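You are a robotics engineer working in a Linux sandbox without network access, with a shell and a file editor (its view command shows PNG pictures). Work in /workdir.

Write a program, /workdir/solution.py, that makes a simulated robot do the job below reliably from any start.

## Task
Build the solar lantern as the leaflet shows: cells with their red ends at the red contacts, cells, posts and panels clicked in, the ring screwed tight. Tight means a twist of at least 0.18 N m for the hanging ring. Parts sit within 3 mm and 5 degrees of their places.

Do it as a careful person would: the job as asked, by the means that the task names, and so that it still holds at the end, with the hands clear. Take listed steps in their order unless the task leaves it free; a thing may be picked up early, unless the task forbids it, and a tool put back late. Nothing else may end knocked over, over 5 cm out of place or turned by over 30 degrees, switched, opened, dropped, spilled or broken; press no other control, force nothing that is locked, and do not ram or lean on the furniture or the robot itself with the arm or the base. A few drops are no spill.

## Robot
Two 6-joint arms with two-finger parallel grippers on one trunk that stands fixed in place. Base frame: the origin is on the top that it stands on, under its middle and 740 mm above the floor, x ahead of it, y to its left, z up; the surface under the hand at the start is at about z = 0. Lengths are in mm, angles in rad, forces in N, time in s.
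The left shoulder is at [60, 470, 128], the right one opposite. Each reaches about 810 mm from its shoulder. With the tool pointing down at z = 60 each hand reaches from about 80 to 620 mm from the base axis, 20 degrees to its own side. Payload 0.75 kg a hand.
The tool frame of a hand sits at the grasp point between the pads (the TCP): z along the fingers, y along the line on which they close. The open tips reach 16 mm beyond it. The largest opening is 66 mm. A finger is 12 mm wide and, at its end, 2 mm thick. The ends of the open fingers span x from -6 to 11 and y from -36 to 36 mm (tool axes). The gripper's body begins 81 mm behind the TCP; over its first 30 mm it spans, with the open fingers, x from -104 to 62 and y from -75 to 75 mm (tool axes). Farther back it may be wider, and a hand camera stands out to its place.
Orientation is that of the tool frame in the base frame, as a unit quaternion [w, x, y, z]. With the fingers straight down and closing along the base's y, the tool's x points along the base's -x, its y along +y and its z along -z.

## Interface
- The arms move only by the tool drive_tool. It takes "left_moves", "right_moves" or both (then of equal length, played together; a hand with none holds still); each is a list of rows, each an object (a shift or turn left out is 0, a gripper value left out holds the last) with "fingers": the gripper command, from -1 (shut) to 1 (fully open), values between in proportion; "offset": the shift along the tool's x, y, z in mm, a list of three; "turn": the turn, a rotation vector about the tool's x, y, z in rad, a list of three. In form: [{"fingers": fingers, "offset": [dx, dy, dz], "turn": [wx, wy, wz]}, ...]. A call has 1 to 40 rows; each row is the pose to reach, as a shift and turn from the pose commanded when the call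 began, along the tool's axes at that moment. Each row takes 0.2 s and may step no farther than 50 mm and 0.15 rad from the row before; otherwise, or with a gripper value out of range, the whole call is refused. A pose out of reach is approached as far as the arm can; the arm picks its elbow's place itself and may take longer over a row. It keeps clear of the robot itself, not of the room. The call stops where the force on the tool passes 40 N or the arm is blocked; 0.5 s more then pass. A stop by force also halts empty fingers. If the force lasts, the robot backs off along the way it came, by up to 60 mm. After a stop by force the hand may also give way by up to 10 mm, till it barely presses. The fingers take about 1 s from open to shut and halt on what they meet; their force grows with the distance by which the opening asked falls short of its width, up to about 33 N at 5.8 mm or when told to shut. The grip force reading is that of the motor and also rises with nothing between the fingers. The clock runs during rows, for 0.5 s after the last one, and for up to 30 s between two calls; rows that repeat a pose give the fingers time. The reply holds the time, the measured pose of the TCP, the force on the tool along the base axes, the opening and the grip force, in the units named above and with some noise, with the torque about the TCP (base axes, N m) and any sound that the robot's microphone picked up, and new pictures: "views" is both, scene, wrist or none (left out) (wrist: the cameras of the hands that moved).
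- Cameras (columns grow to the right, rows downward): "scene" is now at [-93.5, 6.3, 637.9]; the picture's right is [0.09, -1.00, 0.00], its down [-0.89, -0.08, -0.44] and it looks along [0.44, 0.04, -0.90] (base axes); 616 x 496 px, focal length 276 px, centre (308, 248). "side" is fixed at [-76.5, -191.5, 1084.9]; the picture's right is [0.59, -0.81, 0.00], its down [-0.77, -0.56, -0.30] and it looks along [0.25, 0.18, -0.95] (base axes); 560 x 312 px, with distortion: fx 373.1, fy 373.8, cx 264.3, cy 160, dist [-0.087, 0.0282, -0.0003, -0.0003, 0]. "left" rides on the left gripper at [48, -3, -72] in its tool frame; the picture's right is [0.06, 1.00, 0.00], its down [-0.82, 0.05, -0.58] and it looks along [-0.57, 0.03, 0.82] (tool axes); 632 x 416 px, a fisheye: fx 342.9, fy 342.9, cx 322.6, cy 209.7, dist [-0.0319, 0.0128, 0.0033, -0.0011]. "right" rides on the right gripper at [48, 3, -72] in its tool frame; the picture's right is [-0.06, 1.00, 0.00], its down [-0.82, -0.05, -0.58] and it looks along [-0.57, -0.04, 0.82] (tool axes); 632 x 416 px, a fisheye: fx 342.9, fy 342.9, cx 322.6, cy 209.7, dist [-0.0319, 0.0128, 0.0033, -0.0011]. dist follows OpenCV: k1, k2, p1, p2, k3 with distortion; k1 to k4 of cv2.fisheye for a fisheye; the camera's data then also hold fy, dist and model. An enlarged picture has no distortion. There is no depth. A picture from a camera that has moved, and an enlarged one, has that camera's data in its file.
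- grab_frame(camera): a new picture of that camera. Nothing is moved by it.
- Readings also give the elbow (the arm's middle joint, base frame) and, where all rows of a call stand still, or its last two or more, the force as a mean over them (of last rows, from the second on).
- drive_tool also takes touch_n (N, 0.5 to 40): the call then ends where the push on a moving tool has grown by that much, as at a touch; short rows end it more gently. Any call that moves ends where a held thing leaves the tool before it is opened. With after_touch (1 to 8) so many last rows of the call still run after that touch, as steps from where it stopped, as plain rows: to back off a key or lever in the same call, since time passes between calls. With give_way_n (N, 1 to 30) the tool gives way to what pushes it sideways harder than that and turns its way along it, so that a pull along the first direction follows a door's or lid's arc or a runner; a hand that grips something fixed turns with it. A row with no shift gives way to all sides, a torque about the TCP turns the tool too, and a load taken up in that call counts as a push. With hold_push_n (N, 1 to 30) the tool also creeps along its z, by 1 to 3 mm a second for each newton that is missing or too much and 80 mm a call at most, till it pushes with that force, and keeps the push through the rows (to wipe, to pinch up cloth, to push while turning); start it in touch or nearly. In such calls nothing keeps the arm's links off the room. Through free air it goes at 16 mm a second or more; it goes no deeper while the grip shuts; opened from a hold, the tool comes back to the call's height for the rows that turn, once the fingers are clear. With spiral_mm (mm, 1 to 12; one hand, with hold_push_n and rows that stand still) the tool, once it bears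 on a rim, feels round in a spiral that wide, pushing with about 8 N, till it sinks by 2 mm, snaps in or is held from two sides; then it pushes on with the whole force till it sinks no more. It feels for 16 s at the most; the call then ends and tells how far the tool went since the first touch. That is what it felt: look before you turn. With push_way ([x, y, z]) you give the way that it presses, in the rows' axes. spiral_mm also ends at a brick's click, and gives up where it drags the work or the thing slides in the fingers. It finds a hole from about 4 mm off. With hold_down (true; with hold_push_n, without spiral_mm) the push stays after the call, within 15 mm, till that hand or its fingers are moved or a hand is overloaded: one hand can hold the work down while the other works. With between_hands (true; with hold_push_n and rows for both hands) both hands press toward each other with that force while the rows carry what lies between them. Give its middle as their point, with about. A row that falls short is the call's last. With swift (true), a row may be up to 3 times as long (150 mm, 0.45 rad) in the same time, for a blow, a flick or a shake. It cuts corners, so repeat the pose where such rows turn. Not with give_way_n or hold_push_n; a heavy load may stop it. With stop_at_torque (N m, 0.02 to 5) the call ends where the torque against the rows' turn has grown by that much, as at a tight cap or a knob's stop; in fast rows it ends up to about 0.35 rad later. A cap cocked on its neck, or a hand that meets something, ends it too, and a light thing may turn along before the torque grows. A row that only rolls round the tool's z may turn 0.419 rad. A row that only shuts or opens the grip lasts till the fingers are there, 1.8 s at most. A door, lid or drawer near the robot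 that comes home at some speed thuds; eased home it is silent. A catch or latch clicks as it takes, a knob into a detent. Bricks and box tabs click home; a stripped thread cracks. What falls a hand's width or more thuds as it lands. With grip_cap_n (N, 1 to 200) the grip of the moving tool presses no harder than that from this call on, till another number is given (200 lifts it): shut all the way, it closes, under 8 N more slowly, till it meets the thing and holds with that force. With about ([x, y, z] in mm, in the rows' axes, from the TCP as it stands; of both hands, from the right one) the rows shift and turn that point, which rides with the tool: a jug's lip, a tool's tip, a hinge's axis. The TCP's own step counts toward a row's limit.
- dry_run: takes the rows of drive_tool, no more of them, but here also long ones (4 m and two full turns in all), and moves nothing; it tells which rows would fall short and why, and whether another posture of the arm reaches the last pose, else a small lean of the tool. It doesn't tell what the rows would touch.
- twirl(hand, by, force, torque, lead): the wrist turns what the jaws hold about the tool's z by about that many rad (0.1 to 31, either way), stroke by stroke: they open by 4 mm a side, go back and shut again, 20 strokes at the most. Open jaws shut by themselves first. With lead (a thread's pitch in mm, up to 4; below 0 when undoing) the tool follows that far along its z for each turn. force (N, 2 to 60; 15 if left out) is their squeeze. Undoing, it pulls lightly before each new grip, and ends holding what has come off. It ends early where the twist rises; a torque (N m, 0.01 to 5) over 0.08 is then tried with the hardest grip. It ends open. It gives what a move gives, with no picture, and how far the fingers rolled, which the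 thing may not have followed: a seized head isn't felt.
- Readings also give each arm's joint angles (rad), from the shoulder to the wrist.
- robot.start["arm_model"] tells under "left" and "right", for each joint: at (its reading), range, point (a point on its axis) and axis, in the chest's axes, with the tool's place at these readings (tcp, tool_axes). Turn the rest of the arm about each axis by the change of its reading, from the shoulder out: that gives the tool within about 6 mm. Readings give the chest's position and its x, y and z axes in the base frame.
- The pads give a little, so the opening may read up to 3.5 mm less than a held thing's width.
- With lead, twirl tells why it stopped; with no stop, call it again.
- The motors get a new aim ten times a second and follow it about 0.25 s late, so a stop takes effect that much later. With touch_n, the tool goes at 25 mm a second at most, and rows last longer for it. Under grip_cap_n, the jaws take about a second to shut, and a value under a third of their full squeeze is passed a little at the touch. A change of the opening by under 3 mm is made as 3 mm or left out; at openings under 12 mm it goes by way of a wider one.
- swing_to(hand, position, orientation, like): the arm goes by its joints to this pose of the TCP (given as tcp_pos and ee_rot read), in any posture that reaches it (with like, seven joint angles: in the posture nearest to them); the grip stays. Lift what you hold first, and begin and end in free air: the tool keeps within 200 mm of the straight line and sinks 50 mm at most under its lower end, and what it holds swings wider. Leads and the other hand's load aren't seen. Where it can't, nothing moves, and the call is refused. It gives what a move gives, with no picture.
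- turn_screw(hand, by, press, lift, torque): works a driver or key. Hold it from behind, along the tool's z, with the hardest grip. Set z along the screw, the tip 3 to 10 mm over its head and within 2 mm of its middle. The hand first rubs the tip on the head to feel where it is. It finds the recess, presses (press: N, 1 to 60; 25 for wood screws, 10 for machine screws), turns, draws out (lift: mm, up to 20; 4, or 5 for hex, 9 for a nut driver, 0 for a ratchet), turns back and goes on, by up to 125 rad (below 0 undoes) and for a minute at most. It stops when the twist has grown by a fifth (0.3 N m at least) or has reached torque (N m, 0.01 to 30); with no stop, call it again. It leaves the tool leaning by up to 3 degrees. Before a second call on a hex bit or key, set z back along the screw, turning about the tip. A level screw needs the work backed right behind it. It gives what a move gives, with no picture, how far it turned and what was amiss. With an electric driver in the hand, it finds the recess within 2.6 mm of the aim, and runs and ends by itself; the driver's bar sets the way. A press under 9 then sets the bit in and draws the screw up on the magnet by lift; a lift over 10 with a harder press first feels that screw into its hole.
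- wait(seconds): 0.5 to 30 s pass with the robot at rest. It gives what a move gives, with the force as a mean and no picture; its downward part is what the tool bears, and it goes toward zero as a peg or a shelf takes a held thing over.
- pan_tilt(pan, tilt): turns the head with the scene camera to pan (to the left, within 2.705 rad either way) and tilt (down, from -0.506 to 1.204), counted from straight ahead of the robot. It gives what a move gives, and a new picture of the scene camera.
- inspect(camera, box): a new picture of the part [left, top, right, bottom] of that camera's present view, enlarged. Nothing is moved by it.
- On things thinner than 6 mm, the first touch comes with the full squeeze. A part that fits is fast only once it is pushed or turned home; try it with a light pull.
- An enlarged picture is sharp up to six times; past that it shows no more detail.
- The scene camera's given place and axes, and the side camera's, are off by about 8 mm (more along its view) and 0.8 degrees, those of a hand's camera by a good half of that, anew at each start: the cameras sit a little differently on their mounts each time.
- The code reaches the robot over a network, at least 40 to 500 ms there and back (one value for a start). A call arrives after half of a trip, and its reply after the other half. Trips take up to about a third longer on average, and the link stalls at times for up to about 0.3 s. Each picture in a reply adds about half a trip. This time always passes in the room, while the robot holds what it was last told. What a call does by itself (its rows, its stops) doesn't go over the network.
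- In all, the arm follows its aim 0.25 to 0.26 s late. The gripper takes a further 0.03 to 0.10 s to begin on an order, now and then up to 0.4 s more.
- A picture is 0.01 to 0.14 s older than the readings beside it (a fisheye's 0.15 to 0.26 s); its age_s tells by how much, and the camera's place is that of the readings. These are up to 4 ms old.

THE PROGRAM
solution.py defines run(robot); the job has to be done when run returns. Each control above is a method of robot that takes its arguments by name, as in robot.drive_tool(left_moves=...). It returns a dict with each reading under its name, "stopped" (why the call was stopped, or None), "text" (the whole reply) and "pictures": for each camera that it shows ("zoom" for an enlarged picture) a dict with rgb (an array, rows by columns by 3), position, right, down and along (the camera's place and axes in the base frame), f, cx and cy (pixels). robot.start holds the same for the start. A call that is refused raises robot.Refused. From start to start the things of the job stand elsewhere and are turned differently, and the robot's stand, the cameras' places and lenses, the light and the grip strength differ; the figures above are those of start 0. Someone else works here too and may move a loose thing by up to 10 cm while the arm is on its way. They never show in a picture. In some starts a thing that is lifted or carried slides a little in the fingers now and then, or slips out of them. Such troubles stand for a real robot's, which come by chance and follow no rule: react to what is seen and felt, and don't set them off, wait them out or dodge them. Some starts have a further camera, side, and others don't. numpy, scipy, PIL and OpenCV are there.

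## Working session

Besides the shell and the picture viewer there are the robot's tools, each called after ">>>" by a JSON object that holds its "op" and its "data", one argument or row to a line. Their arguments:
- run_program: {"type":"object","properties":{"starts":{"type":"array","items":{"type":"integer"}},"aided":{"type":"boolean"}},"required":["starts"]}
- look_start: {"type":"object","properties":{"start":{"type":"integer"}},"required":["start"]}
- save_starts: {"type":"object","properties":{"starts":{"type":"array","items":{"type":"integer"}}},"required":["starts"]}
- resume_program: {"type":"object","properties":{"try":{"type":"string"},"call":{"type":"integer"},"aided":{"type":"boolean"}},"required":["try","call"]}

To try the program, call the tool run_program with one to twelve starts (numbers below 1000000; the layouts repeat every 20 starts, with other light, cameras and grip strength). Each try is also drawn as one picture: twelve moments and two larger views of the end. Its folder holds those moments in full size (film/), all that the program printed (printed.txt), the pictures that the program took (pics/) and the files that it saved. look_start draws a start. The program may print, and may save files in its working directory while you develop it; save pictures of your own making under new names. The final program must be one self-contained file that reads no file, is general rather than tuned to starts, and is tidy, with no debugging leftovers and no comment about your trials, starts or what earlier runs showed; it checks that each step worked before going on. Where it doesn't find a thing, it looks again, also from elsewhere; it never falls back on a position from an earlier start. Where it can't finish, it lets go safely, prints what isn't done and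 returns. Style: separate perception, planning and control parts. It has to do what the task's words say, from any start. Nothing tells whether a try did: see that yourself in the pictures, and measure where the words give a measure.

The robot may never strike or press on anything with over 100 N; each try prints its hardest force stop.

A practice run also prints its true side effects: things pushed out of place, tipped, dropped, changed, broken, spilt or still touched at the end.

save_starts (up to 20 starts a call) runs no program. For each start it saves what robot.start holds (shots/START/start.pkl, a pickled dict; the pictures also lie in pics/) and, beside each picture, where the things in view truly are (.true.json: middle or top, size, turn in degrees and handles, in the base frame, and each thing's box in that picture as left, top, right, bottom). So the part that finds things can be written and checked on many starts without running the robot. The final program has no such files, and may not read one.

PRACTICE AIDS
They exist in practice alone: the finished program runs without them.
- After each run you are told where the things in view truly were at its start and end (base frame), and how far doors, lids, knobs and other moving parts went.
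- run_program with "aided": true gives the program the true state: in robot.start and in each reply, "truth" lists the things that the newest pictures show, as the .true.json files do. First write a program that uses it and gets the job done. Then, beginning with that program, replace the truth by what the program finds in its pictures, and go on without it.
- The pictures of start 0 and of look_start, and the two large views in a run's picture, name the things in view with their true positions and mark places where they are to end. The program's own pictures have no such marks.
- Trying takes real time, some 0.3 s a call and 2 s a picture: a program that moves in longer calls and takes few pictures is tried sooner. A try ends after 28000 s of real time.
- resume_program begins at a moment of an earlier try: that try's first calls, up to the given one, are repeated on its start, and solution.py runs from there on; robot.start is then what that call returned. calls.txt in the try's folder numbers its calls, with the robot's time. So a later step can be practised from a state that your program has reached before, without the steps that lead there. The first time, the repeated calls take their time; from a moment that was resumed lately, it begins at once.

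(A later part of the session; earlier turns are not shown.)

```bash
cd /workdir && cat src/h_job.py
```

```text
# ---------------------------------------------------------------- the job

PATIENCE = 10           # setbacks in a row before the job is given up
TIGHT = 0.28            # N m more than it takes to run the ring down
PITCH = 1.0             # mm a turn
LIGHT_GRIP, FULL_GRIP = 3.0, 200.0      # N
FIRMEST = 33.0          # N, short of the force at which the arm stops itself
PROBES = [np.zeros(3)] * 2 + [rot_z(a) @ [r, 0, 0] for r in (0.8, 1.5) for a in (0, 180, 90, -90)]


@contextlib.contextmanager
def noting(hand, goal):
    """Keep in mind a pose that a hand fails to get to."""
    try:
        yield
    except Setback:
        hand.failures.append(goal)
        raise


class Builder:
    """Takes the leaflet's steps in turn, and picks up the thread after a setback."""

    def __init__(self, bench):
        self.bench = bench
        self.done = self.setbacks = self.probes = 0
        self.unheard = 0    # clicks that are still owed after all pressing
        self.twists = []

    def build(self):
        while self.done < len(STEPS) and self.setbacks < PATIENCE:
            try:
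                if self.setbacks:
                    self.recover()
                if not self.bench.ready:
                    self.bench.prepare(self.setbacks)
                self.install(*STEPS[self.done])
                self.done, self.setbacks, self.probes = self.done + 1, 0, 0
            except Setback as setback:
                print(f"Step {self.done + 1}: {setback}.")
                self.setbacks += 1

    def finish(self):
        """Set down whatever is still held, and clear the hands."""
        for hand in self.bench.hands:
            for action in (self.put_away, self.withdraw, self.bench.park):
                with contextlib.suppress(Setback):
                    action(hand)

    def recover(self):
        bench = self.bench
        for hand in bench.hands:
            part = hand.load
            if part and (part is bench.base or self.setbacks % 3 == 0):
                (self.square_up if part.kind in PANES else self.put_away)(hand)
            if not hand.load:
                self.withdraw(hand)
                bench.park(hand)
            elif self.setbacks > 1 or part.kind in PANES:
                with contextlib.suppress(Setback):
                    self.draw_out(hand)
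                    bench.park(hand)
        if bench.ready:
            bench.find_lantern()
            if not any(hand.load for hand in bench.hands):
                bench.survey()
                bench.check_seat(*STEPS[self.done])

    def withdraw(self, hand):
        """Back an empty hand away from whatever it is close to."""
        arm = self.bench.arms[hand]
        if not hand.load and self.bench.room(hand).clearance(hand.pieces(hand.tool.pose)) < 12:
            arm.jaws(hand.width + 6)
            with contextlib.suppress(Setback):
                arm.slide(backed(hand.tool.pose, 30))

    def put_away(self, hand):
        """Set a held part down on the bare work top."""
        bench, part = self.bench, hand.load
        if part is bench.base:
            self.set_down(hand, flat(*part.pose.p[:2], BASE.rest, part.pose.yaw))
        elif part:
            self.carry(hand, self.resting_place(hand))

    def resting_place(self, hand):
        self.draw_out(hand)
        place = plan_rest(hand, self.bench.room(hand), self.bench.spots(hand.load))
        if not place:
            raise Setback(f"there is no room to set the {hand.load.kind.name} down")
        return place

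    def square_up(self, hand):
        """Press a held pane on the work top in a light grip, so that the fingers slide back to where they should hold it."""
        arm, pane = self.bench.arms[hand], hand.load
        place = self.resting_place(hand)
        grips = [Pose(R=R) @ grip for grip in pane.kind.grips for R in pane.kind.alike]
        grip = min(grips, key=lambda grip: stride(grip, hand.grip))
        arm.travel(self.bench.room(hand), place.raised(10) @ hand.grip)
        arm.slide(place.raised(-2) @ hand.grip, free=False)
        try:
            arm.squeeze(LIGHT_GRIP)
            arm.slide(place.raised(-5) @ grip, 3.0, free=False)
            arm.relax()
        finally:
            arm.squeeze(FULL_GRIP)
        hand.hold(pane, as_gripped(hand, place, grip))
        arm.slide(hand.tool.pose.raised(15))

    def install(self, kind, seat):
        bench = self.bench
        part = bench.seated(kind, seat)
        if not part:
            hand = next((hand for hand in bench.hands if hand.load), None) or self.fetch(kind, seat)
            part = hand.load
            self.fasten(hand, self.insert(hand, seat))
        elif kind is RING and not self.tight():
            self.fasten(self.regrip(part), part.local)
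        self.secure(part)

    def stand_lantern(self):
        """Set the lantern where both hands reach it with ease."""
        bench, base = self.bench, self.bench.base
        stand = plan_stand(base, bench.surroundings(base) + bench.trays)
        if gap(stand, base.pose)[0] < 12 or bench.lantern([ROOF]):
            return
        hand = bench.nearest_hand(base.pose.p)
        room = Room([body for body in bench.fixtures + bench.parts if body is not base])
        grasp = plan_grasp(hand, room, base, ways_to_take(hand, room, base, BASE.grips), stand, 0)
        if grasp:
            self.grasp(base, grasp)
            arm = bench.arms[hand]
            arm.slide(hand.tool.pose.raised(9), free=False)
            arm.slide(stand.raised(9) @ hand.grip, 6.0, free=False)
            self.set_down(hand, stand)
            views = [bench.look(hand, corners_of([base])), bench.scene.view(corners_of([base]))]
            bench.fit_lantern([(view, bench.lantern()) for view in views], 6.0, {})

    def fetch(self, kind, seat):
        """Take up a part, in a grip that serves to fit it. Returns the hand."""
        bench = self.bench
        self.stand_lantern()
        if not bench.loose(kind):
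            bench.search(kind)
        part = min(bench.loose(kind), key=lambda part: abs(part.pose.p[1]))
        if bench.lost.pop(kind, None) is not None and kind not in PANES:
            bench.examine(part)
        for _ in range(3):
            situation = bench.hands, Room(bench.surroundings(part)), part, bench.base.pose @ seat
            grasp = plan_fitting(*situation)
            if grasp:
                self.take(part, grasp)
                return grasp.hand
            detour = plan_detour(*situation, bench.spots(part)) or plan_turn(*situation, bench.spots(part))
            if not detour:
                break
            self.take(part, detour)
            self.carry(detour.hand, detour.put)
        bench.forget_failures()
        bench.lose(part)
        if self.setbacks and kind not in PANES and not bench.on_lantern(part):
            self.drag(part)
        raise Setback(f"there is no way to take the {kind.name} to its seat")

    def regrip(self, part):
        """Take hold of a part where it sits. Returns the hand."""
        bench = self.bench
        grasp = plan_fitting(bench.hands, Room(bench.surroundings(part)), part, part.pose)
        if not grasp:
            raise Setback(f"there is no way to take hold of the {part.kind.name}")
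        self.grasp(part, grasp)
        return grasp.hand

    def grasp(self, part, grasp):
        bench, hand, kind = self.bench, grasp.hand, part.kind
        arm = bench.arms[hand]
        bench.make_way(hand)
        part.local = part.local @ grasp.take
        for _ in range(3):
            with noting(hand, part.pose @ grasp.grip):
                arm.travel(bench.room(hand), backed(part.pose @ grasp.grip, 45))
            arm.jaws(widest(hand, Room(bench.lantern()), kind.width + 12))
            if bench.locate(hand, part) < 10:
                break
        goal = part.pose @ grasp.grip
        with noting(hand, goal):
            if ease(hand, Room(bench.surroundings(part)), taking(kind, goal), 2.0) < 0:
                raise Setback(f"the {kind.name} can't be taken as planned")
            arm.jaws(kind.width + 12)
            arm.slide(backed(goal, 20))
            arm.settle(goal, FINGERTIP)
        grip = as_gripped(hand, part.pose, grasp.grip)
        if not max(kind.width - 5, 0.5) < arm.jaws(0) < kind.width + 2:
            bench.snags.append(Body(snag_shape(), hand.tool.pose))
            raise Setback(f"the grip missed the {kind.name}")
        hand.hold(part, grip)
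        bench.forget_failures()

    def take(self, part, grasp):
        self.grasp(part, grasp)
        for pose in way_out(grasp.hand, part):
            self.bench.arms[grasp.hand].slide(pose)
        self.draw_out(grasp.hand)
        if part.kind not in PANES:
            self.bench.check_grip(grasp.hand)

    def draw_out(self, hand):
        """Lift a held part straight up till it is clear of everything, as far as the arm reaches."""
        lifts = [hand.tool.pose.raised(rise) for rise in range(headroom(self.bench.room(hand), hand.load), 0, -5)]
        highest = next(filter(hand.reaches, lifts), None)
        if highest:
            self.bench.arms[hand].slide(highest, free=False)

    def carry(self, hand, place):
        self.bench.arms[hand].travel(self.bench.room(hand), place.raised(10) @ hand.grip)
        self.set_down(hand, place)

    def set_down(self, hand, place):
        arm = self.bench.arms[hand]
        arm.slide(place.raised(3) @ hand.grip, free=False)
        arm.slide(place.raised(-3) @ hand.grip, free=False)
        arm.relax()
        self.let_go(hand, None, Pose([*hand.load.pose.p[:2], place.p[2]], place.R))

    def let_go(self, hand, parent, local):
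        arm, part = self.bench.arms[hand], hand.load
        arm.jaws(part.kind.width + (12 if parent is None else SLACK if part.kind.width > 10 else 8))
        hand.load, part.parent, part.local = None, parent, local
        arm.slide(backed(hand.tool.pose, next((way for way in (40, 30) if hand.reaches(backed(hand.tool.pose, way))), 20)))
        arm.jaws(part.kind.width + 25)

    def insert(self, hand, seat):
        """Bring the held part down into its seat. Returns the seat, turned as the part lies in it."""
        bench, kind = self.bench, hand.load.kind
        self.draw_out(hand)
        if kind in PANES:
            bench.show_pane(hand)
        place = plan_approach(hand, bench.room(hand), bench.base.pose @ seat)
        if not place:
            raise Setback(f"the {kind.name} can't be fitted as it is held")
        seat = bench.base.pose.inv() @ place
        bench.arms[hand].travel(bench.room(hand), self.over(hand, seat, kind.entry + kind.hover))
        if not any(self.enter(hand, seat) for _ in range(1 if kind in PANES else 3)):
            raise Setback(f"the {kind.name} doesn't enter")
        if not any(self.lower(hand, seat) for _ in range(3)):
            raise Setback(f"the {kind.name} doesn't go home")
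        return seat

    def over(self, hand, seat, height):
        """The tool's pose that holds its part so high over a seat."""
        return (self.bench.base.pose @ seat).raised(height) @ hand.grip

    def height(self, hand, seat):
        """How high the held part is over a seat."""
        return hand.load.pose.p[2] - (self.bench.base.pose @ seat).p[2]

    def size_up(self, hand, seat):
        """From over its seat, see how the part lies in the fingers and where the lantern stands."""
        bench, kind = self.bench, hand.load.kind
        if kind in PANES:
            # Beside the lantern, the pane's lower end shows against the bare work top.
            arm, room, outward = bench.arms[hand], bench.room(hand), bench.base.pose.R @ seat.p * [1, 1, 0]
            beside = [hand.tool.pose.shifted(way) for way in (32 * unit(outward), -2 * outward - 40 * unit(outward))]
            route = next(filter(None, (plan_route(hand, room, pose) for pose in beside)), None)
            if route:
                arm.go(route)
            bench.check_pane(hand)
            arm.travel(room, self.over(hand, seat, kind.entry + kind.hover))
        else:
            bench.check_grip(hand)
        bench.sight(hand, 3.0, grip_too=kind not in PANES)
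        if kind in PANES and self.setbacks % 2 == 0 and bench.in_scene(hand.load) < 0.35:
            raise Setback(f"the {kind.name} has slid in the fingers")

    def enter(self, hand, seat):
        """Aim the held part just over where it meets the lantern, and dip it. Returns whether it went in."""
        bench, kind = self.bench, hand.load.kind
        arm, probe = bench.arms[hand], PROBES[self.probes % len(PROBES)]

        def aim():
            return self.over(hand, seat, kind.entry).shifted(probe), hand.grip.inv().p

        def entered():
            return kind is PANEL or kind.entry - self.height(hand, seat) > (2.8 if kind in (CELL, POST, RING) else 3.9)

        self.size_up(hand, seat)
        for _ in range(3):
            arm.hover(*aim(), 11)
            arm.dip(*aim(), 7)
            if bench.sight(hand, 1.0) < 2.5:
                break
        arm.dip(*aim(), 3.5)
        self.probes += 1
        for depth in (4.5, 7):
            arm.dip(*aim(), -depth)
            if entered():
                return True
        if kind in ON_THE_ROD:
            arm.stir(hand.grip.inv().p, 2.2)
            if entered():
                return True
        arm.slide(hand.tool.pose.raised(kind.entry + kind.hover - self.height(hand, seat)), free=False)
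        return False

    def lower(self, hand, seat):
        """Take a part that has entered down to its seat. Returns whether it got there."""
        arm, kind = self.bench.arms[hand], hand.load.kind
        # A pane is let go just short of its seat, since pushing it there would lever the posts.
        last = 4 if kind in PANES else -3
        stages = [kind.entry - depth for depth in (12, 35, 70) if 20 < kind.entry - depth < self.height(hand, seat)]
        for height in stages + [10] * (kind.entry > 15):
            arm.slide(self.over(hand, seat, height), free=False)
            if kind in ON_THE_ROD and self.height(hand, seat) > height + 3.5:
                arm.stir(hand.grip.inv().p, 2.2)
            if self.height(hand, seat) > height + 6:
                raise Setback(f"the {kind.name} sticks")
        if kind in (DECK, ROOF):
            self.bench.check_grip(hand)
            self.bench.sight(hand, 1.5)
        arm.slide(self.over(hand, seat, last), free=False)
        # Pictures come without sounds, so nothing may be about to click while they are taken.
        arm.relax()
        self.bench.sight(hand, 1.5)
        return self.height(hand, seat) < kind.proud

    def fasten(self, hand, seat):
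        """Click or screw the held part in, as it needs, and let go of it."""
        bench, part = self.bench, hand.load
        try:
            if part.kind is RING:
                self.screw(hand)
            elif part.kind in (CELL, POST) and bench.link.clicks <= self.clicks_due():
                self.press_home(hand, hand.grip.inv().p, part.kind.click)
        finally:
            if hand.load:
                pose = bench.base.pose.inv() @ part.pose
                self.let_go(hand, bench.base, flat(0, 0, pose.p[2], pose.yaw) if part.kind is RING else seat)

    def clicks_due(self):
        return sum(part.kind.click > 0 for part in self.bench.lantern()) - self.unheard

    def press_home(self, hand, point, hardest):
        """Press ever harder till a click is heard."""
        arm, link = self.bench.arms[hand], self.bench.link
        start, snaps, drift = hand.tool.pose(point), link.snaps, np.zeros(2)
        for force in np.arange(6, hardest + 1, 4):
            felt = arm.press(force, point, -1.5 * drift)
            drift = (hand.tool.pose(point) - start)[:2]
            if link.snaps > snaps or felt > FIRMEST or np.linalg.norm(drift) > 4:
                break
        arm.relax()

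    def secure(self, latest):
        """If a click is owed, press on the fits till it is heard; the part that was put in last comes first."""
        bench, link = self.bench, self.bench.link
        fits = [part for part in bench.lantern() if part is latest and part.kind.click or part.kind is POST]
        for part in sorted(fits, key=lambda part: np.linalg.norm(part.centre - latest.centre)) * 2:
            if link.clicks < self.clicks_due():
                self.push(part)
        if link.clicks < self.clicks_due() and latest.kind.click and self.setbacks < 4:
            latest.attach(None)
            raise Setback(f"the {latest.kind.name} doesn't click")
        self.unheard += self.clicks_due() - link.clicks

    def push(self, part):
        """Press on a part, or on what covers it, with the shut fingertips."""
        bench = self.bench
        hand = self.touch(summit(bench.lantern(), part.centre))
        if hand:
            if bench.link.clicks < self.clicks_due():
                self.press_home(hand, FINGERTIP, part.kind.click)
            bench.arms[hand].slide(hand.tool.pose.raised(25))

    def drag(self, part):
        """Draw a part that lies in a tight corner into the open, with the shut fingertips on it or in its hollow."""
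        bench = self.bench
        middle = part.pose(HOOP) if part.kind is RING else part.centre
        point = summit([part], middle)
        if point is None:
            point = np.r_[middle[:2], corners_of([part])[:, 2].min() + 3]
        for way in ways_to_drag(part, bench.surroundings(part) + bench.trays)[:4]:
            hand = self.touch(point, way)
            if hand:
                bench.arms[hand].drag(way)
                bench.arms[hand].slide(hand.tool.pose.raised(25))
                return

    def touch(self, point, way=np.zeros(3)):
        """Set the shut fingertips of a hand on a point, with room to go some way from there. Returns the hand, or None."""
        bench = self.bench
        for hand in sorted(bench.hands, key=lambda hand: np.linalg.norm(hand.tool.pose.p - point)):
            arm = bench.arms[hand]
            bench.make_way(hand)
            arm.jaws(0)
            pose = plan_push(hand, bench.room(hand), point, way)
            if pose:
                arm.travel(bench.room(hand), pose.raised(20))
                arm.settle(pose.raised(5), FINGERTIP)
                arm.slide(pose.raised(-2), free=False)
                return hand
        return None

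    def rise(self):
        """By how much the ring's twist has grown over what it takes to run it down."""
        return self.twists[-1] - np.median(self.twists) if self.twists else 0.0

    def tight(self):
        return self.rise() > TIGHT

    def screw(self, hand):
        """Run the ring down, half a turn to a stroke, and tighten it while pressing the lantern to the work top."""
        arm, start = self.bench.arms[hand], hand.load.pose.p[2]
        turned = bearing = pressed = 0.0
        while not self.tight():
            if turned > 9 * 2 * np.pi or bearing > 2.4:
                raise Setback("the ring doesn't get tight")
            if arm.roll_left() < 0.1:
                self.wind_back(hand, start - PITCH * turned / (2 * np.pi))
                pressed = 0.0
            force, step = (12 + 4 * min(self.setbacks, 3), 0.3) if self.rise() > 0.08 else (4, 0.8)
            if force > pressed:
                arm.press(force, hand.grip.inv().p)
                pressed = force
            step = min(step, arm.roll_left())
            self.twists.append(arm.roll(step, pause=5))
            turned, bearing = turned + step, (bearing + step) * (self.rise() > 0.12)
        arm.relax()
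        self.bench.find_lantern()

    def wind_back(self, hand, height):
        """Open, turn back by half a turn, and take the ring again, upright over the lantern's axis."""
        bench, arm, ring = self.bench, self.bench.arms[hand], hand.load
        arm.relax()
        arm.jaws(50)
        arm.roll(-np.pi)
        bench.follow_lantern()
        place = flat(*bench.base.pose.p[:2], height, ring.pose.yaw)
        hand.hold(ring, RING.grips[0])
        arm.settle(place @ hand.grip, FINGERTIP)
        arm.jaws(0)


def run(robot):
    builder = Builder(Bench(robot))
    builder.build()
    builder.finish()
    undone = [kind.name for kind, _ in STEPS[builder.done:]]
    if undone:
        print("Not done: " + ", ".join(undone) + ".")
    if builder.unheard > 0:
        print(f"{builder.unheard} of the click fits did not take.")
    if not undone and builder.unheard <= 0:
        print("The lantern is built.")
```

```bash
cd /workdir && cat src/g_bench.py
```

```text
# ---------------------------------------------------------------- the bench: what stands where

HEAD_POSES = [(0, 1.15), (0.15, 1.05), (-0.15, 1.2)]
# Camera's side (from the direction of reach), tilt and distance of the looks that calibrate an arm.
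CALIBRATION_LOOKS = [(180, 0, 300), (140, 25, 280), (90, 15, 250), (50, -20, 260), (-20, -45, 240), (-70, -15, 250),
                     (-110, 20, 250), (-170, 30, 250)]
SCENE_PLAY = spread(0.7, 1, 0.02, 0.03)     # how far the scene camera may disagree with a hand's
SURE = 0.45     # the share of an outline that a picture has to bear out


def in_grip(kind, slide=1.5, yaw=1.5):
    """How far a part may lie between the fingers from where it is believed to lie."""
    return np.r_[slide, 0.4, slide, np.radians([1.0, 1.8 * slide * kind.swing, yaw])]


class Bench:
    """The robot's knowledge of the work top, and the looks that keep it true."""

    def __init__(self, robot):
        self.link = Link(robot)
        self.hands = self.link.hands
        self.arms = {hand: Arm(self.link, hand) for hand in self.hands}
        self.eyes = {hand: Camera(self.link, hand.side, hand.camera) for hand in self.hands}
        self.fixtures = [Body(foot_shape(), Pose(hand.foot)) for hand in self.hands] + [Body(mast_shape())]
        self.scene = self.calibration = self.base = None
        self.parts, self.trays, self.ready = [], [], False
        self.snags = []     # where the fingers have met something unseen
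        self.lost = {}      # for a kind of part, where one was last believed to be

    def everything(self):
        return self.fixtures + self.parts + [body for hand in self.hands for body in hand.bodies]

    def lantern(self, kinds=None):
        return [part for part in self.parts if self.base in part.chain() and (kinds is None or part.kind in kinds)]

    def loose(self, kind=None):
        return [part for part in self.parts if part.parent is None and part is not self.base and kind in (None, part.kind)]

    def seated(self, kind, seat):
        """The part that sits in a seat, or None."""
        return next((part for part in self.lantern([kind]) if np.linalg.norm((part.local.p - seat.p)[:2]) < 1), None)

    def on_lantern(self, part):
        return (np.abs(self.base.pose.inv()(part.centre)[:2]) < BASE.shape.vertices[:, :2].max(0)).all()

    def missing(self):
        """The kinds of the parts that are yet to be found."""
        missing = [kind for kind, _ in STEPS]
        for part in self.parts:
            if part.kind in missing:
                missing.remove(part.kind)
        return missing

    def surroundings(self, part):
        """All that stands on the work top, but for one part and what it bears."""
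        return [body for body in self.fixtures + self.parts + self.snags if part not in body.chain()]

    def forget_failures(self):
        self.snags = []
        for hand in self.hands:
            hand.failures = []

    def spots(self, part):
        return bare_spots(part, self.surroundings(part) + self.trays)

    def room(self, hand):
        return Room([body for body in self.everything() if hand.tool not in body.chain()])

    def park(self, hand):
        place = hand.foot * [0, 0.9, 0] + [340, 0, 240]
        if np.linalg.norm(hand.tool.pose.p - place) > 40:
            self.arms[hand].travel(self.room(hand), Pose(place, hand_down(hand.azimuth(place) + 180)))

    def make_way(self, hand):
        for other in self.hands:
            if other is not hand:
                self.park(other)

    def look(self, hand, points=None, margin=12):
        """A picture by a hand's camera, once the arm has come to rest."""
        self.link.call("wait", seconds=0.5)
        return self.eyes[hand].view(points, margin)

    def tiles(self):
        """Enlarged pictures by the scene camera that cover the work top."""
        return [self.scene.view(np.vstack([oblong((-40, 340), (y - 170, y + 170), z) for z in (0, 100)]), 0)
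                for y in (-250, 0, 250)]

    def prepare(self, attempt):
        """Calibrate the cameras and the arms on the larger parts, and find the rest."""
        self.make_way(None)
        pan, tilt = HEAD_POSES[attempt % len(HEAD_POSES)]
        picture = self.link.call("pan_tilt", pan=pan, tilt=tilt)["pictures"]["scene"]
        self.scene = Camera(self.link, "scene", Body(local=camera_pose(picture)))
        self.calibration = Calibration(self.hands, self.scene.body)
        self.parts, self.fixtures = [], self.fixtures[:3]
        self.scene.balance([200, 0, 0], self.everything())
        self.parts = find_parts(self.tiles(), [BASE, DECK, ROOF], self.everything(), doubt=12)
        self.base = next((part for part in self.parts if part.kind is BASE), None)
        if not self.base:
            raise Setback("the base is not in sight")
        for part in self.parts:
            self.calibration.add(None, self.scene.view(corners_of([part])), part, self.everything())
        self.calibration.solve()
        leaflet = find_parts([self.scene.view()], [LEAFLET], self.everything(), doubt=4)
        if not leaflet and attempt < len(HEAD_POSES):
            raise Setback("the leaflet is not in sight")
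        self.fixtures += leaflet
        for hand in self.hands:
            self.calibrate(hand, attempt)
        tiles = self.tiles()
        for part in self.parts:
            if not self.still_there(tiles, part):
                raise Setback(f"the {part.kind.name} moved while the arms were calibrated")
        self.parts += find_parts(tiles, self.missing(), self.everything())
        sides = [[part for part in self.loose() if part.pose.p[1] * side > 0] for side in SIDES]
        self.trays = [tray_under(parts) for parts in sides if parts]
        self.ready = True

    def calibrate(self, hand, attempt):
        Fit({hand.camera: spread(4, 4, 0.3, 0.3)}, hand.bodies).acquire(self.look(hand), hand.fingers, 40, play=3)
        self.calibration.add_fingers(hand)
        sure = max(SURE, 0.64 - 0.04 * attempt)
        for look in np.roll(CALIBRATION_LOOKS, -attempt, axis=0):
            self.take_bearing(hand, self.base, sure, *look)
        for part in self.loose():
            if abs(part.pose.p[1] - hand.foot[1]) < 350:
                self.take_bearing(hand, part, sure, -150, -10, 220)
        self.park(hand)
        misses = [miss for s, miss in zip(self.calibration.sightings, self.calibration.solve()) if s.hand is hand]
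        if len(misses) < 5 or np.median(misses) > 3:
            raise Setback(f"the {hand.side} arm's sightings don't agree")

    def take_bearing(self, hand, landmark, sure, yaw, tilt, distance):
        """Add a hand's look at a landmark to the calibration, if the hand can get there."""
        point = landmark.pose([0, 0, 45])
        route = plan_route(hand, self.room(hand), gaze(hand, point, hand.azimuth(point) + yaw, tilt, distance))
        if not route or not self.arms[hand].attempt(route):
            return
        known = sum(s.hand is hand for s in self.calibration.sightings)
        if known == 0:
            self.eyes[hand].balance(point, self.everything())
        placed = landmark.local
        if known < 3:
            Fit({hand.tool: spread(25, 25, 4, 4)}, self.everything()).acquire(self.look(hand), [landmark], 110, tries=5)
            landmark.place(hand.pose_at(hand.q) @ hand.tool.pose.inv() @ landmark.pose)
            hand.update(hand.q, hand.width)
        view = self.look(hand, corners_of([landmark]), 20)
        fit = Fit({landmark: spread(4, 4, 0.7, 1)}, self.everything()).refine([(view, [landmark])], 4.0)
        seen = fit.support()[0] > sure
        if seen:
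            self.calibration.add(hand, view, landmark, self.everything())
        landmark.local = placed
        if seen and self.calibration.solve().max() > 6:
            self.calibration.sightings.pop()
            self.calibration.solve()

    def track(self, views, bodies, frame, near, far, reach, variants=()):
        """Fit a frame near where it is believed to be, or up to reach mm off if that suits the pictures clearly better.

        Returns how well the first picture bears it out."""
        searches = [(near, ())] + [(far, (view, bodies, reach * view.scale(bodies[0]), variants, 2)) for view in views]
        searches.append((near, (views[0], bodies, 6 * views[0].scale(bodies[0]), (), 2, 1.2)))
        best, share, found = -1.0, 0.0, frame.local
        for deviations, search in searches:
            fit = Fit({frame: deviations, self.scene.body: SCENE_PLAY}, self.everything())
            if search:
                fit.acquire(*search)
            fit.refine([(view, bodies) for view in views], 1.0 if search else 1.7 * near[:3].max())
            merit, support = sum(fit.merit(view) for view in views), fit.support(view=views[0])[0]
            if merit > best + 0.06 and not (search and fit.strain() > (8 if support > 0.9 > 2 * share else 3.5)):
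                best, share, found = merit, support, frame.local
            fit.restore(fit.priors)
            if share > 0.93:
                break
        frame.local = found
        return share

    def watch(self, hand, part, margin):
        """Pictures of a part by a hand's camera and by the scene camera."""
        return [self.look(hand, corners_of([part]), margin), self.scene.view(corners_of([part]), 15)]

    def locate(self, hand, part, lean=3):
        """Fit a part that the hand is about to take, and that may lean by some degrees. Returns how far off it was."""
        believed = part.local
        near, far = standing(part, 2.4, 0.4, 4), standing(part, 12, *((0.8, 12) if part.kind in PANES else (3 + lean, 12, lean)))
        if self.track(self.watch(hand, part, 35), [part], part, near, far, 20) < 0.55:
            part.local = believed
            if part in self.loose():
                self.lose(part)
            raise Setback(f"the {part.kind.name} is not where it was seen")
        return gap(believed, part.local)[0]

    def check_grip(self, hand):
        """Fit the part in a hand."""
        believed, kind = hand.pinch.local, hand.load.kind
        swings = [(hand.pinch, np.radians([0, 0, 0, 0, angle * kind.swing, 0])) for angle in (-14, -7, 7, 14)]
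        if self.track(self.watch(hand, hand.load, 30), [hand.load], hand.pinch, in_grip(kind), in_grip(kind, 5, 3), 10, swings) < 0.35:
            hand.pinch.local = believed
            raise Setback(f"the {kind.name} is not seen in the fingers")

    def show_pane(self, hand):
        """Hold a pane's face up to the scene camera, and fit it within its plane, as measured from the fingers."""
        believed, pane = hand.pinch.local, hand.load
        route = plan_show(hand, self.room(hand), self.scene.body.pose.p)
        if not route:
            return
        self.arms[hand].go(route)
        self.link.call("wait", seconds=0.5)
        view = self.scene.view(corners_of([pane]), 45)
        Fit({hand.tool: spread(2.5, 2.5, 0.3, 0.3)}, self.everything()).refine([(view, hand.fingers)], 3.0)
        near, far = (in_grip(pane.kind, slide) * (BETWEEN_JAWS + 0.01) for slide in (1.5, 8))
        swings = [(hand.pinch, np.radians([0, 0, 0, 0, angle, 0])) for angle in range(-35, 36, 5) if angle]
        if self.track([view], [pane], hand.pinch, near, far, 25, swings) < SURE:
            hand.pinch.local = believed
        hand.update(hand.q, hand.width)

    def check_pane(self, hand):
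        """Fit the pane in a hand by that hand's camera: first across its plane, then within it."""
        believed, pane = hand.pinch.local, hand.load
        view = self.look(hand, corners_of([pane]), 45)

        def across(play):
            return Fit({hand.pinch: in_grip(pane.kind) * (1.01 - BETWEEN_JAWS)}, self.everything()).refine([(view, [pane])], play)

        across(2.5)
        match_ends(view, pane, hand.pinch)
        if across(1.0).support()[0] < SURE and self.in_scene(pane) < 0.6:
            hand.pinch.local = believed
            raise Setback(f"the {pane.kind.name} is not seen in the fingers")

    def in_scene(self, part):
        """How well the scene camera bears out a part's place."""
        fit = Fit({self.scene.body: SCENE_PLAY}, self.everything()).refine([(self.scene.view(corners_of([part]), 15), [part])], 2.0)
        share = fit.support()[0]
        fit.restore(fit.priors)
        return share

    def sight(self, hand, play, grip_too=False):
        """Fit the lantern under the part that a hand holds, by that hand's camera and the scene camera.

        Returns by how much that changes the place of the part over the lantern."""
        marks, before = self.lantern(hand.load.kind.marks), self.base.pose.inv() @ hand.load.pose
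        bodies = marks + [hand.load]
        points = corners_of(bodies)
        near = points[np.linalg.norm(points - hand.load.pose.p, axis=1) < 70]
        sights = [(self.look(hand, near, 25), bodies if grip_too else marks), (self.scene.view(points), bodies)]
        self.fit_lantern(sights, play, {hand.pinch: in_grip(hand.load.kind) / 2} if grip_too else {})
        return gap(before, self.base.pose.inv() @ hand.load.pose)[0]

    def fit_lantern(self, sights, play, free):
        """Fit the lantern, along with other free frames."""
        self.base.local, mount = flat(*self.base.pose.p[:2], BASE.rest, self.base.pose.yaw), self.scene.body.local
        frames = {self.base: spread(play, 0.5, 0.15, play / 2), self.scene.body: SCENE_PLAY, **free}
        fit = Fit(frames, self.everything())
        for reach in (play, play + 3):
            if fit.refine(sights, reach).support(self.lantern())[0] >= SURE:
                self.scene.body.local = mount
                return
            fit.restore(fit.priors)
        raise Setback("the lantern is not where it was seen")

    def follow_lantern(self):
        """Fit the lantern by the scene camera, if it has crept by no more than a few millimetres."""
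        bodies = self.lantern()
        with contextlib.suppress(Setback):
            self.fit_lantern([(self.scene.view(corners_of(bodies), 20), bodies)], 4.0, {})

    def find_lantern(self):
        """Fit the lantern by the scene camera, though it may have been shifted or turned."""
        bodies, believed = self.lantern(), self.base.local
        turned = yaw_variants(self.base, range(-40, 41, 10))
        for reach in (115, 230):
            view = self.scene.view(corners_of(bodies), 0.45 * reach)
            if self.track([view], bodies, self.base, spread(2.4, 0.5, 0.15, 2), spread(0.6 * reach, 0.5, 0.15, 25), reach, turned) >= SURE:
                return
            self.base.local = believed
        raise Setback("the lantern is not in sight")

    def still_there(self, tiles, part):
        placed = part.local
        there = confirm(facing(tiles, part), part, self.everything()) > 0.35 and gap(placed, part.local)[0] < 5
        part.local = placed
        return there

    def lose(self, part):
        self.parts.remove(part)
        self.lost[part.kind] = part.centre * [1, 1, 0]

    def survey(self):
        """Find the loose parts that have gone astray."""
        views = self.tiles()
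        for part in [part for part in self.loose() if not self.still_there(views, part)]:
            self.lose(part)
        views += [self.scene.view(self.lost[kind] + circle(110, 0)) for kind in set(self.missing()) & set(self.lost)]
        self.parts += find_parts(views, self.missing(), self.everything(), astray=True)

    def check_seat(self, kind, seat):
        """A part that is missing may have dropped into its seat, or nearly so."""
        if kind not in self.missing() or self.seated(kind, seat):
            return
        place = self.base.pose @ seat
        view = self.scene.view(place(kind.shape.vertices), 20)
        trials = [Part(kind, place @ flat(0, 0, 0, yaw)) for yaw in range(0, max(kind.period, 1), 10)]
        match, part = max(((confirm(view, part, self.everything(), 2), part) for part in trials), key=lambda entry: entry[0])
        if match > 0.55 and np.linalg.norm(part.pose.p - place.p) < 8:
            self.parts.append(part)
            turn = (place.inv() @ part.pose).yaw
            if kind is RING or abs(wrap(turn, max(kind.period, 1))) < 3:
                part.parent, part.local = self.base, seat @ flat(0, 0, 0, turn * (kind is RING))

    def peer_at(self, hand, point):
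        """Bring a hand's camera over a point. Returns whether it got there."""
        self.make_way(hand)
        self.arms[hand].jaws(WIDEST)
        poses = (gaze(hand, point, hand.azimuth(point) + yaw, tilt, 250) for yaw, tilt in ((180, 0), (180, 25), (90, 0), (-90, 0)))
        route = next(filter(None, (plan_route(hand, self.room(hand), pose) for pose in poses)), None)
        return bool(route) and self.arms[hand].attempt(route)

    def nearest_hand(self, point):
        return min(self.hands, key=lambda hand: np.linalg.norm(hand.foot - point))

    def examine(self, part):
        """Take a close look at how a stray part lies."""
        hand = self.nearest_hand(part.centre)
        if not self.peer_at(hand, part.centre):
            return
        self.locate(hand, part, 10)
        if part.toppled:
            view, middle = self.look(hand, corners_of([part]), 25), Pose(part.centre)
            others = [body for body in self.everything() if body is not part]
            ways = [Part(part.kind, middle @ flat(0, 0, 0, yaw) @ middle.inv() @ part.pose) for yaw in (0, 180)]
            part.local = max(ways, key=lambda way: confirm(view, way, others, 2, 2)).local

    def search(self, kind):
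        """Look over the work top with the hands' cameras till a loose part of this kind is found."""
        points = [np.array([x, y, 0]) for x in (80, 230) for y in (-330, -190, -60, 60, 190, 330)]
        last = self.lost.get(kind, points[0])
        for point in sorted(points + [last], key=lambda point: np.linalg.norm(point - last)):
            hand = self.nearest_hand(point)
            if self.peer_at(hand, point):
                self.parts += find_parts([self.look(hand)], self.missing(), self.everything(), astray=True)
            if self.loose(kind):
                return
        raise Setback(f"no {kind.name} is to be found")
```

```bash
cd /workdir && cat f.sh; cat z_dev.py | head -150; ls runs | tail -15
```

```text
#!/bin/bash
# f.sh RUN FROM TO  : log between "=== STEP FROM " and "=== STEP TO "
awk -v a="=== STEP $2 " -v b="=== STEP $3 " 'index($0,a)&&!f{f=1;print;next} f&&index($0,b){print;exit} f{print}' /workdir/runs/$1*/log.txt | sed 's/; scene.*//; s/  */ /g; s/ [0-9]*s\]/]/; s/\[ /[/g; s/ Room//; s/refine/R/; s/droop\[[^]]*\]//' | grep -v "${4:-XXXX}" | cut -c1-${W:-190}
import pickle,io,os,time,base64,zlib,traceback,types
from PIL import Image
np.set_printoptions(precision=2,suppress=True,linewidth=220)
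class DEV: quiet=0; calls=0; n=0; depth=0; link=None; truth=None; snaps=True; t0=time.time(); keep=False
def LOG(*a):
    t=DEV.link.reply.get('clock',0) if DEV.link else 0
    with open('log.txt','a') as f: print(f'[{DEV.calls} {t:.0f}s]'+' '*DEV.depth,*a,file=f)
def tw(t): return ' '.join(f'{x:.1f}' for x in t[:3])+' |'+' '.join(f'{x:.1f}' for x in np.degrees(t[3:6]))
def ps(p): return f'({p.p[0]:.1f},{p.p[1]:.1f},{p.p[2]:.1f} y{p.yaw:.1f} l{p.lean:.1f})'
def nm(b):
    if hasattr(b,'kind'): return b.kind.name
    for h in (DEV.link.hands if DEV.link else []):
        if b is h.tool: return h.side+'.tool'
        if b is h.camera: return h.side+'.cam'
        if b is h.pinch: return 'pinch'
        if b in h.fingers: return 'finger'
    return 'scene' if b.shape is None else 'body'
def SNAP(view,bodies,others,label=''):
    DEV.n+=1
    if not DEV.snaps: return DEV.n
    os.makedirs('o',exist_ok=True)
    im=np.clip(view.rgb,0,255).astype(np.uint8).copy()
    for b in bodies:
        o=Outline(view,b,others,5)
        if not len(o): continue
        o.search(3); w=o.match(1.4)[1]
        for p,x in zip(o.pixels,w): cv2.circle(im,(int(p[0]*16),int(p[1]*16)),14,(0,0,255) if x>.5 else (255,0,255),-1,cv2.LINE_AA,4)
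    cv2.putText(im,f'{DEV.n} c{DEV.calls} {label}',(4,18),0,.6,(255,128,0),2)
    Image.fromarray(im).save(f'o/{DEV.n:04d}.jpg',quality=88); return DEV.n
def report(fit,sights,what):
    ns=[SNAP(v,bs,fit.others,what) for v,bs in sights[-2:]]
    bodies=list(dict.fromkeys(b for _,bs in sights for b in bs))
    sup=', '.join(f'{nm(b)} {fit.support([b])[0]:.2f}/{fit.support([b])[1]:.0f}' for b in bodies)
    LOG(what,ns,sup,';','; '.join(f'{nm(n)} {tw(d)}' for n,d in zip(fit.nodes,fit.drift().reshape(-1,6))))
def hush(fn,after=None):
    def w(*a,**k):
        DEV.quiet+=1
        try: r=fn(*a,**k)
        finally: DEV.quiet-=1
        if after and not DEV.quiet: after(r,*a,**k)
        return r
    return w
Fit.refine=hush(Fit.refine,lambda r,s,sights,*a,**k:report(s,sights,'refine'))
Fit.acquire=hush(Fit.acquire,lambda r,s,v,bs,*a,**k:report(s,[(v,bs)],'acquire'))
find_parts=hush(find_parts,lambda r,vs,kinds,others,*a,**k:LOG('found',len(r),'of',len(kinds),[SNAP(v,r,others+r,'find') for v in vs],'; '.join(nm(p)+ps(p.pose) for p in r)))
_call=Link.call
def call(self,name,**k):
    DEV.link=self; r=_call(self,name,**k); DEV.calls+=1
    if r.get('truth'): DEV.truth=r['truth']
    extra=[l for l in r['text'].split('\n') if l and not l.startswith(('left_','right_','chest','head','clock','taken')) and 'joints allow' not in l and 'cy of its own' not in l]
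    if r.get('stopped') or extra: LOG('CALL',name,r.get('stopped'),extra)
    return r
Link.call=call
def fmt(x):
    if isinstance(x,Pose): return ps(x)
    if isinstance(x,Body): return nm(x)
    if isinstance(x,Hand): return x.side
    if isinstance(x,Kind): return x.name
    if isinstance(x,(float,np.floating)): return f'{x:.2f}'
    if isinstance(x,(list,tuple)): return '['+','.join(fmt(y) for y in x[:6])+']'
    if isinstance(x,(np.ndarray,int,str,bool,np.bool_)) or x is None: return str(x)
    return type(x).__name__
def trace(cls,name,after=None):
    fn=getattr(cls,name)
    def w(self,*a,**k):
        head=' '.join([name,*[fmt(x) for x in a if not isinstance(x,np.ndarray)]])
        if cls is not Arm: LOG('>',head)
        DEV.depth+=1
        try: r=fn(self,*a,**k)
        except Setback as e: LOG('!',name,e); raise
        finally: DEV.depth-=1
        x=after(self,r,*a,**k) if after else None
        if r is not None or x: LOG('<',head if cls is Arm else name,'' if r is None else fmt(r),x or '')
        return r
    setattr(cls,name,w)
def _persist(o):
    if isinstance(o,type) and globals().get(o.__name__) is o and o.__module__==Pose.__module__: return ('g',o.__name__)
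    if isinstance(o,Kind): return ('g',next(n for n,v in globals().items() if v is o))
    if isinstance(o,Shape):
        for n,v in globals().items():
            if isinstance(v,Kind) and v.shape is o: return ('s',n)
    if DEV.link and o is DEV.link.robot: return ('r',)
def SAVE(name,obj):
    with open(name,'wb') as f:
        p=pickle.Pickler(f); p.persistent_id=_persist; p.dump(obj)
def LOAD(data,robot=None):
    u=pickle.Unpickler(io.BytesIO(data)); u.persistent_load=lambda i: robot if i[0]=='r' else globals()[i[1]] if i[0]=='g' else globals()[i[1]].shape
    return u.load()
def _slim(self):
    rgb=np.clip(self.rgb if getattr(self,'keep',0) else self.rgb[:8,:8],0,255).astype(np.uint8); f=io.BytesIO(); Image.fromarray(rgb).save(f,'JPEG',quality=97,subsampling=0)
    return dict(vars(self),gradients={},halved=None,smooth=None,rgb=f.getvalue())
def _fat(self,d):
    vars(self).update(d); self.rgb=np.array(Image.open(io.BytesIO(self.rgb)) if isinstance(self.rgb,bytes) else self.rgb).astype(np.float32); self.smooth=cv2.GaussianBlur(self.rgb,(0,0),0.7)
View.__getstate__=_slim; View.__setstate__=_fat
Link.__getstate__=lambda s: dict(vars(s),reply={k:v for k,v in s.reply.items() if k!='pictures'})
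def TRUTH(parts):
    T=DEV.truth or []; T=T['things'] if isinstance(T,dict) else T; out=[]
    for p in parts:
        c=[x for x in T if p.kind.name.split()[-1].lower() in x['name'].lower()]
        if c:
            x=min(c,key=lambda x:np.linalg.norm(p.centre-x['centre'])); out.append(f"{nm(p)} {p.centre-x['centre']} y{wrap(p.pose.yaw-x['yaw'],p.kind.period or 1):.1f}")
    LOG('truth:','; '.join(out))
def _st(s):
    h=s.hand; r=s.link.reply; x=f"F{np.array(r[h.side+'_force'])} w{h.width:.1f}"
    return x+(f' load{ps(DEV.bench.base.pose.inv()@h.load.pose)}' if h.load and DEV.bench.base and DEV.bench.base is not h.load and abs(h.load.pose.p[1])<140 else '')
def _miss(s,goal): return 'miss '+str(s.hand.tool.pose.p-goal.p)+str(np.degrees(rotvec(s.hand.tool.pose.R@goal.R.T)))+' '+_st(s)
trace(Arm,'travel',lambda s,r,room,goal:_miss(s,goal))
trace(Arm,'slide',lambda s,r,goal,*a,**k:_miss(s,goal))
trace(Arm,'dip',lambda s,r,goal,point,h:f'miss {s.hand.tool.pose(point)-goal(point)} droop{s.droop[3:5]*1e3} '+_st(s))
for n in('press','relax','roll'): trace(Arm,n,lambda s,r,*a,**k:_st(s))
for n in list(vars(Builder)):
    if not n.startswith('_') and n not in ('build','rise','tight','clicks_due','draw_out','stand_lantern','over','height'): trace(Builder,n)
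for n in ('examine','locate','check_grip','show_pane','in_scene','check_pane','find_lantern','survey','search'): trace(Bench,n)
_solve=Calibration.solve
def solve(s):
    r=_solve(s); DEV.cal=r; return r
Calibration.solve=solve
confirm=hush(confirm,lambda r,v,p,*a,**k:LOG('confirm',nm(p),f'{r:.2f}'))
_track=Bench.track; _merit=Fit.merit
def merit(s,view):
    DEV.sups.append((s,s.support(view=view),s.drift()[:6])); return _merit(s,view)
DEV.sups=[]; Fit.merit=merit
def KEEP(name,bench,views,*a):
    os.makedirs('k',exist_ok=True)
    for v in views: v.keep=True
    SAVE(f'k/{DEV.calls:04d}_{name}.pkl',(bench,*a))
    for v in views: v.keep=False
def track(s,views,bodies,frame,*a,**k):
    KEEP('track_'+nm(bodies[0]).split()[-1],s,views,views,bodies,frame,*a)
    before=frame.local; DEV.sups=[]; DEV.quiet+=1
    try: r=_track(s,views,bodies,frame,*a,**k)
    finally: DEV.quiet-=1
    hs={}
    for f,c,d in DEV.sups: hs.setdefault(f,[]).append(f'{c[0]:.2f}/{c[1]:.0f}')
    LOG('track',nm(bodies[0]),[SNAP(v,bodies,s.everything(),'track') for v in views],' | '.join(' '.join(h) for h in hs.values()),'WIDE' if r!=DEV.sups[0][1][0] else '','=>',tw(before.twist_to(frame.local)))
    return r
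Bench.track=track
_fl=Bench.fit_lantern
def fit_lantern(s,sights,play,free):
    if free or any(h.load and h.load.kind in PANES for h in s.hands): KEEP('sight',s,[v for v,_ in sights],sights,play,free)
    return _fl(s,sights,play,free)
Bench.fit_lantern=fit_lantern

_find=find_parts  # KEEP_find
def find_parts(views,kinds,others,*a,**k):
    if k.get('astray') and kinds: KEEP('find',DEV.bench,views,views,kinds,others)
    return _find(views,kinds,others,*a,**k)

_me=match_ends
def match_ends(view,pane,frame):
051_start101
052_start101
053_start101
054_start109
054_start110
054_start111
054_start112
054_start113
054_start114
054_start115
054_start116
054_start117
054_start118
054_start119
054_start120
```

```bash
cd /workdir && W=200 ./f.sh 054_start114 11 11 | head -120
```

```text
[585] === STEP 11 call 585 real 922 setbacks 0
[585] > install narrow pane (46.0,0.0,39.0 y90.0 l0.0)
[585] > fetch narrow pane (46.0,0.0,39.0 y90.0 l0.0)
[585] > take narrow pane Grasp
[585] > grasp narrow pane Grasp
[586] < travel (206.8,225.7,128.9 y90.7 l178.0) miss [0.85 0.05 -0.54][-0.19 0.04 0.19] F[3.3 -6.1 1.1] w27.9
[587] > locate left narrow pane
[590] track narrow pane [198, 199] 0.99/197 1.00/72 => -1.1 1.3 0.4 |-0.5 -0.1 -0.2
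[590] < locate 1.78 
[592] < slide (203.7,224.4,104.4 y90.5 l178.5) miss [-0.94 1.58 -0.08][-0.13 -0.04 0.14] F[-0.1 0.4 2. ] w15.2
[593] < slide (203.2,224.5,84.4 y90.5 l178.5) miss [-0.36 0.32 0.63][0.02 0.05 -0.05] F[0. 0. 3.1] w15.2
[595] < slide (202.6,225.0,109.4 y90.3 l178.4) miss [-0.34 0.31 -0.57][0.06 -0.04 -0.14] F[0.1 0. -4.2] w1.9
[595] < fetch left 
[595] > insert left (46.0,0.0,39.0 y90.0 l0.0)
[595] > show_pane left
[598] R [200] finger 0.80/20, finger 0.00/0 ; left.tool 0.3 0.5 -1.3 |-0.0 0.1 -0.0
[598] track narrow pane [201] 0.87/90 | 0.86/88 | 0.87/90 => -0.4 0.0 -0.6 |-0.0 -0.2 -0.0
[599] < travel (219.1,-17.4,216.3 y19.6 l179.4) miss [0.26 -1.16 -0.27][0.14 -0.04 -0.07] F[-2.9 10.3 -3.1] w1.9 load(46.7,0.6,138.7 y89.9 l0.1)
[599] > enter left (46.0,-0.0,39.0 y90.0 l0.0)
[599] > size_up left (46.0,-0.0,39.0 y90.0 l0.0)
[600] > check_pane left
[602] R [202] narrow pane 0.65/157 ; pinch 0.0 -0.2 0.0 |-0.2 0.0 0.5
[602] ends 1.3 -0.0 0.0 |0.0 1.6 -0.0
[602] R [203] narrow pane 0.70/172 ; pinch 0.0 -0.1 -0.0 |0.0 -0.0 -0.2
[603] < travel (218.3,-18.0,216.4 y19.9 l178.9) miss [2.69 -0.57 0.5 ][-0.17 -0.14 0.14] F[5.5 -17.1 5.2] w1.9 load(47.4,3.1,139.5 y90.1 l0.2)
[606] R [204, 205] deck 0.87/366, post 0.82/181, post 0.93/130, post 0.93/140, post 0.73/243, narrow pane 0.67/69 ; base 0.5 1.0 1.6 |0.6 -0.1 -0.1
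[606] > in_scene narrow pane
[607] R [206] narrow pane 0.95/126 
[607] < in_scene 0.95 
[608] < slide (218.2,-16.2,213.8 y19.8 l178.6) miss [0.07 0.71 1.01][-0.3 0.02 -0.05] F[5.5 -17. 5.3] w1.9 load(45.8,1.1,136.0 y90.0 l1.5)
[609] < dip (218.7,-17.9,202.8 y19.8 l179.2) 7 miss [0.02 -0.88 7.67]  F[-4.6 14. -5.9] w1.9 load(47.0,0.7,131.7 y89.9 l1.0)
[612] R [207, 208] deck 0.86/332, post 0.72/178, post 0.92/136, post 0.93/147, post 0.55/187, narrow pane 0.33/26 ; base -0.2 -0.8 -0.1 |0.1 -0.1 0.0
[613] < dip (218.9,-17.6,201.1 y19.8 l178.7) 3.50 miss [1.5 -3.03 6.06]  F[-4. 14. -4.3] w1.9 load(49.5,0.5,130.0 y89.9 l0.7)
[614] < dip (218.9,-17.6,201.1 y19.8 l178.7) -4.50 miss [1.78 -3.72 6.05]  F[-4.3 13. 2.4] w1.9 load(50.2,0.5,130.0 y89.9 l0.4)
[615] < dip (218.9,-17.6,201.1 y19.8 l178.7) -7 miss [2.26 -4.08 5.95]  F[-0.3 0.9 10.9] w1.9 load(50.7,0.9,129.9 y90.0 l0.5)
[616] < slide (220.8,-22.2,216.0 y19.8 l179.0) miss [0.27 -0.13 -2.14][0.26 0.02 -0.03] F[-4.9 15.3 -5.1] w1.9 load(50.6,1.2,136.9 y90.0 l0.7)
[616] < enter False 
[616] ! insert the narrow pane doesn't enter
[616] ! install the narrow pane doesn't enter
[616] === STEP 11r1 call 616
[616] > recover
[617] < travel (340.0,423.1,240.0 y170.5 l180.0) miss [1.75 -0.41 0.19][0.1 -0.03 -0.24] F[6.8 -0.7 2.8] w1.9
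[617] > withdraw right
[617] > find_lantern
[618] track deck [209] 0.86/736 | 0.86/738 | 0.86/738 => -1.1 0.1 -0.0 |0.0 0.1 0.0
[618] === STEP 11 call 618 real 984 setbacks 1
```

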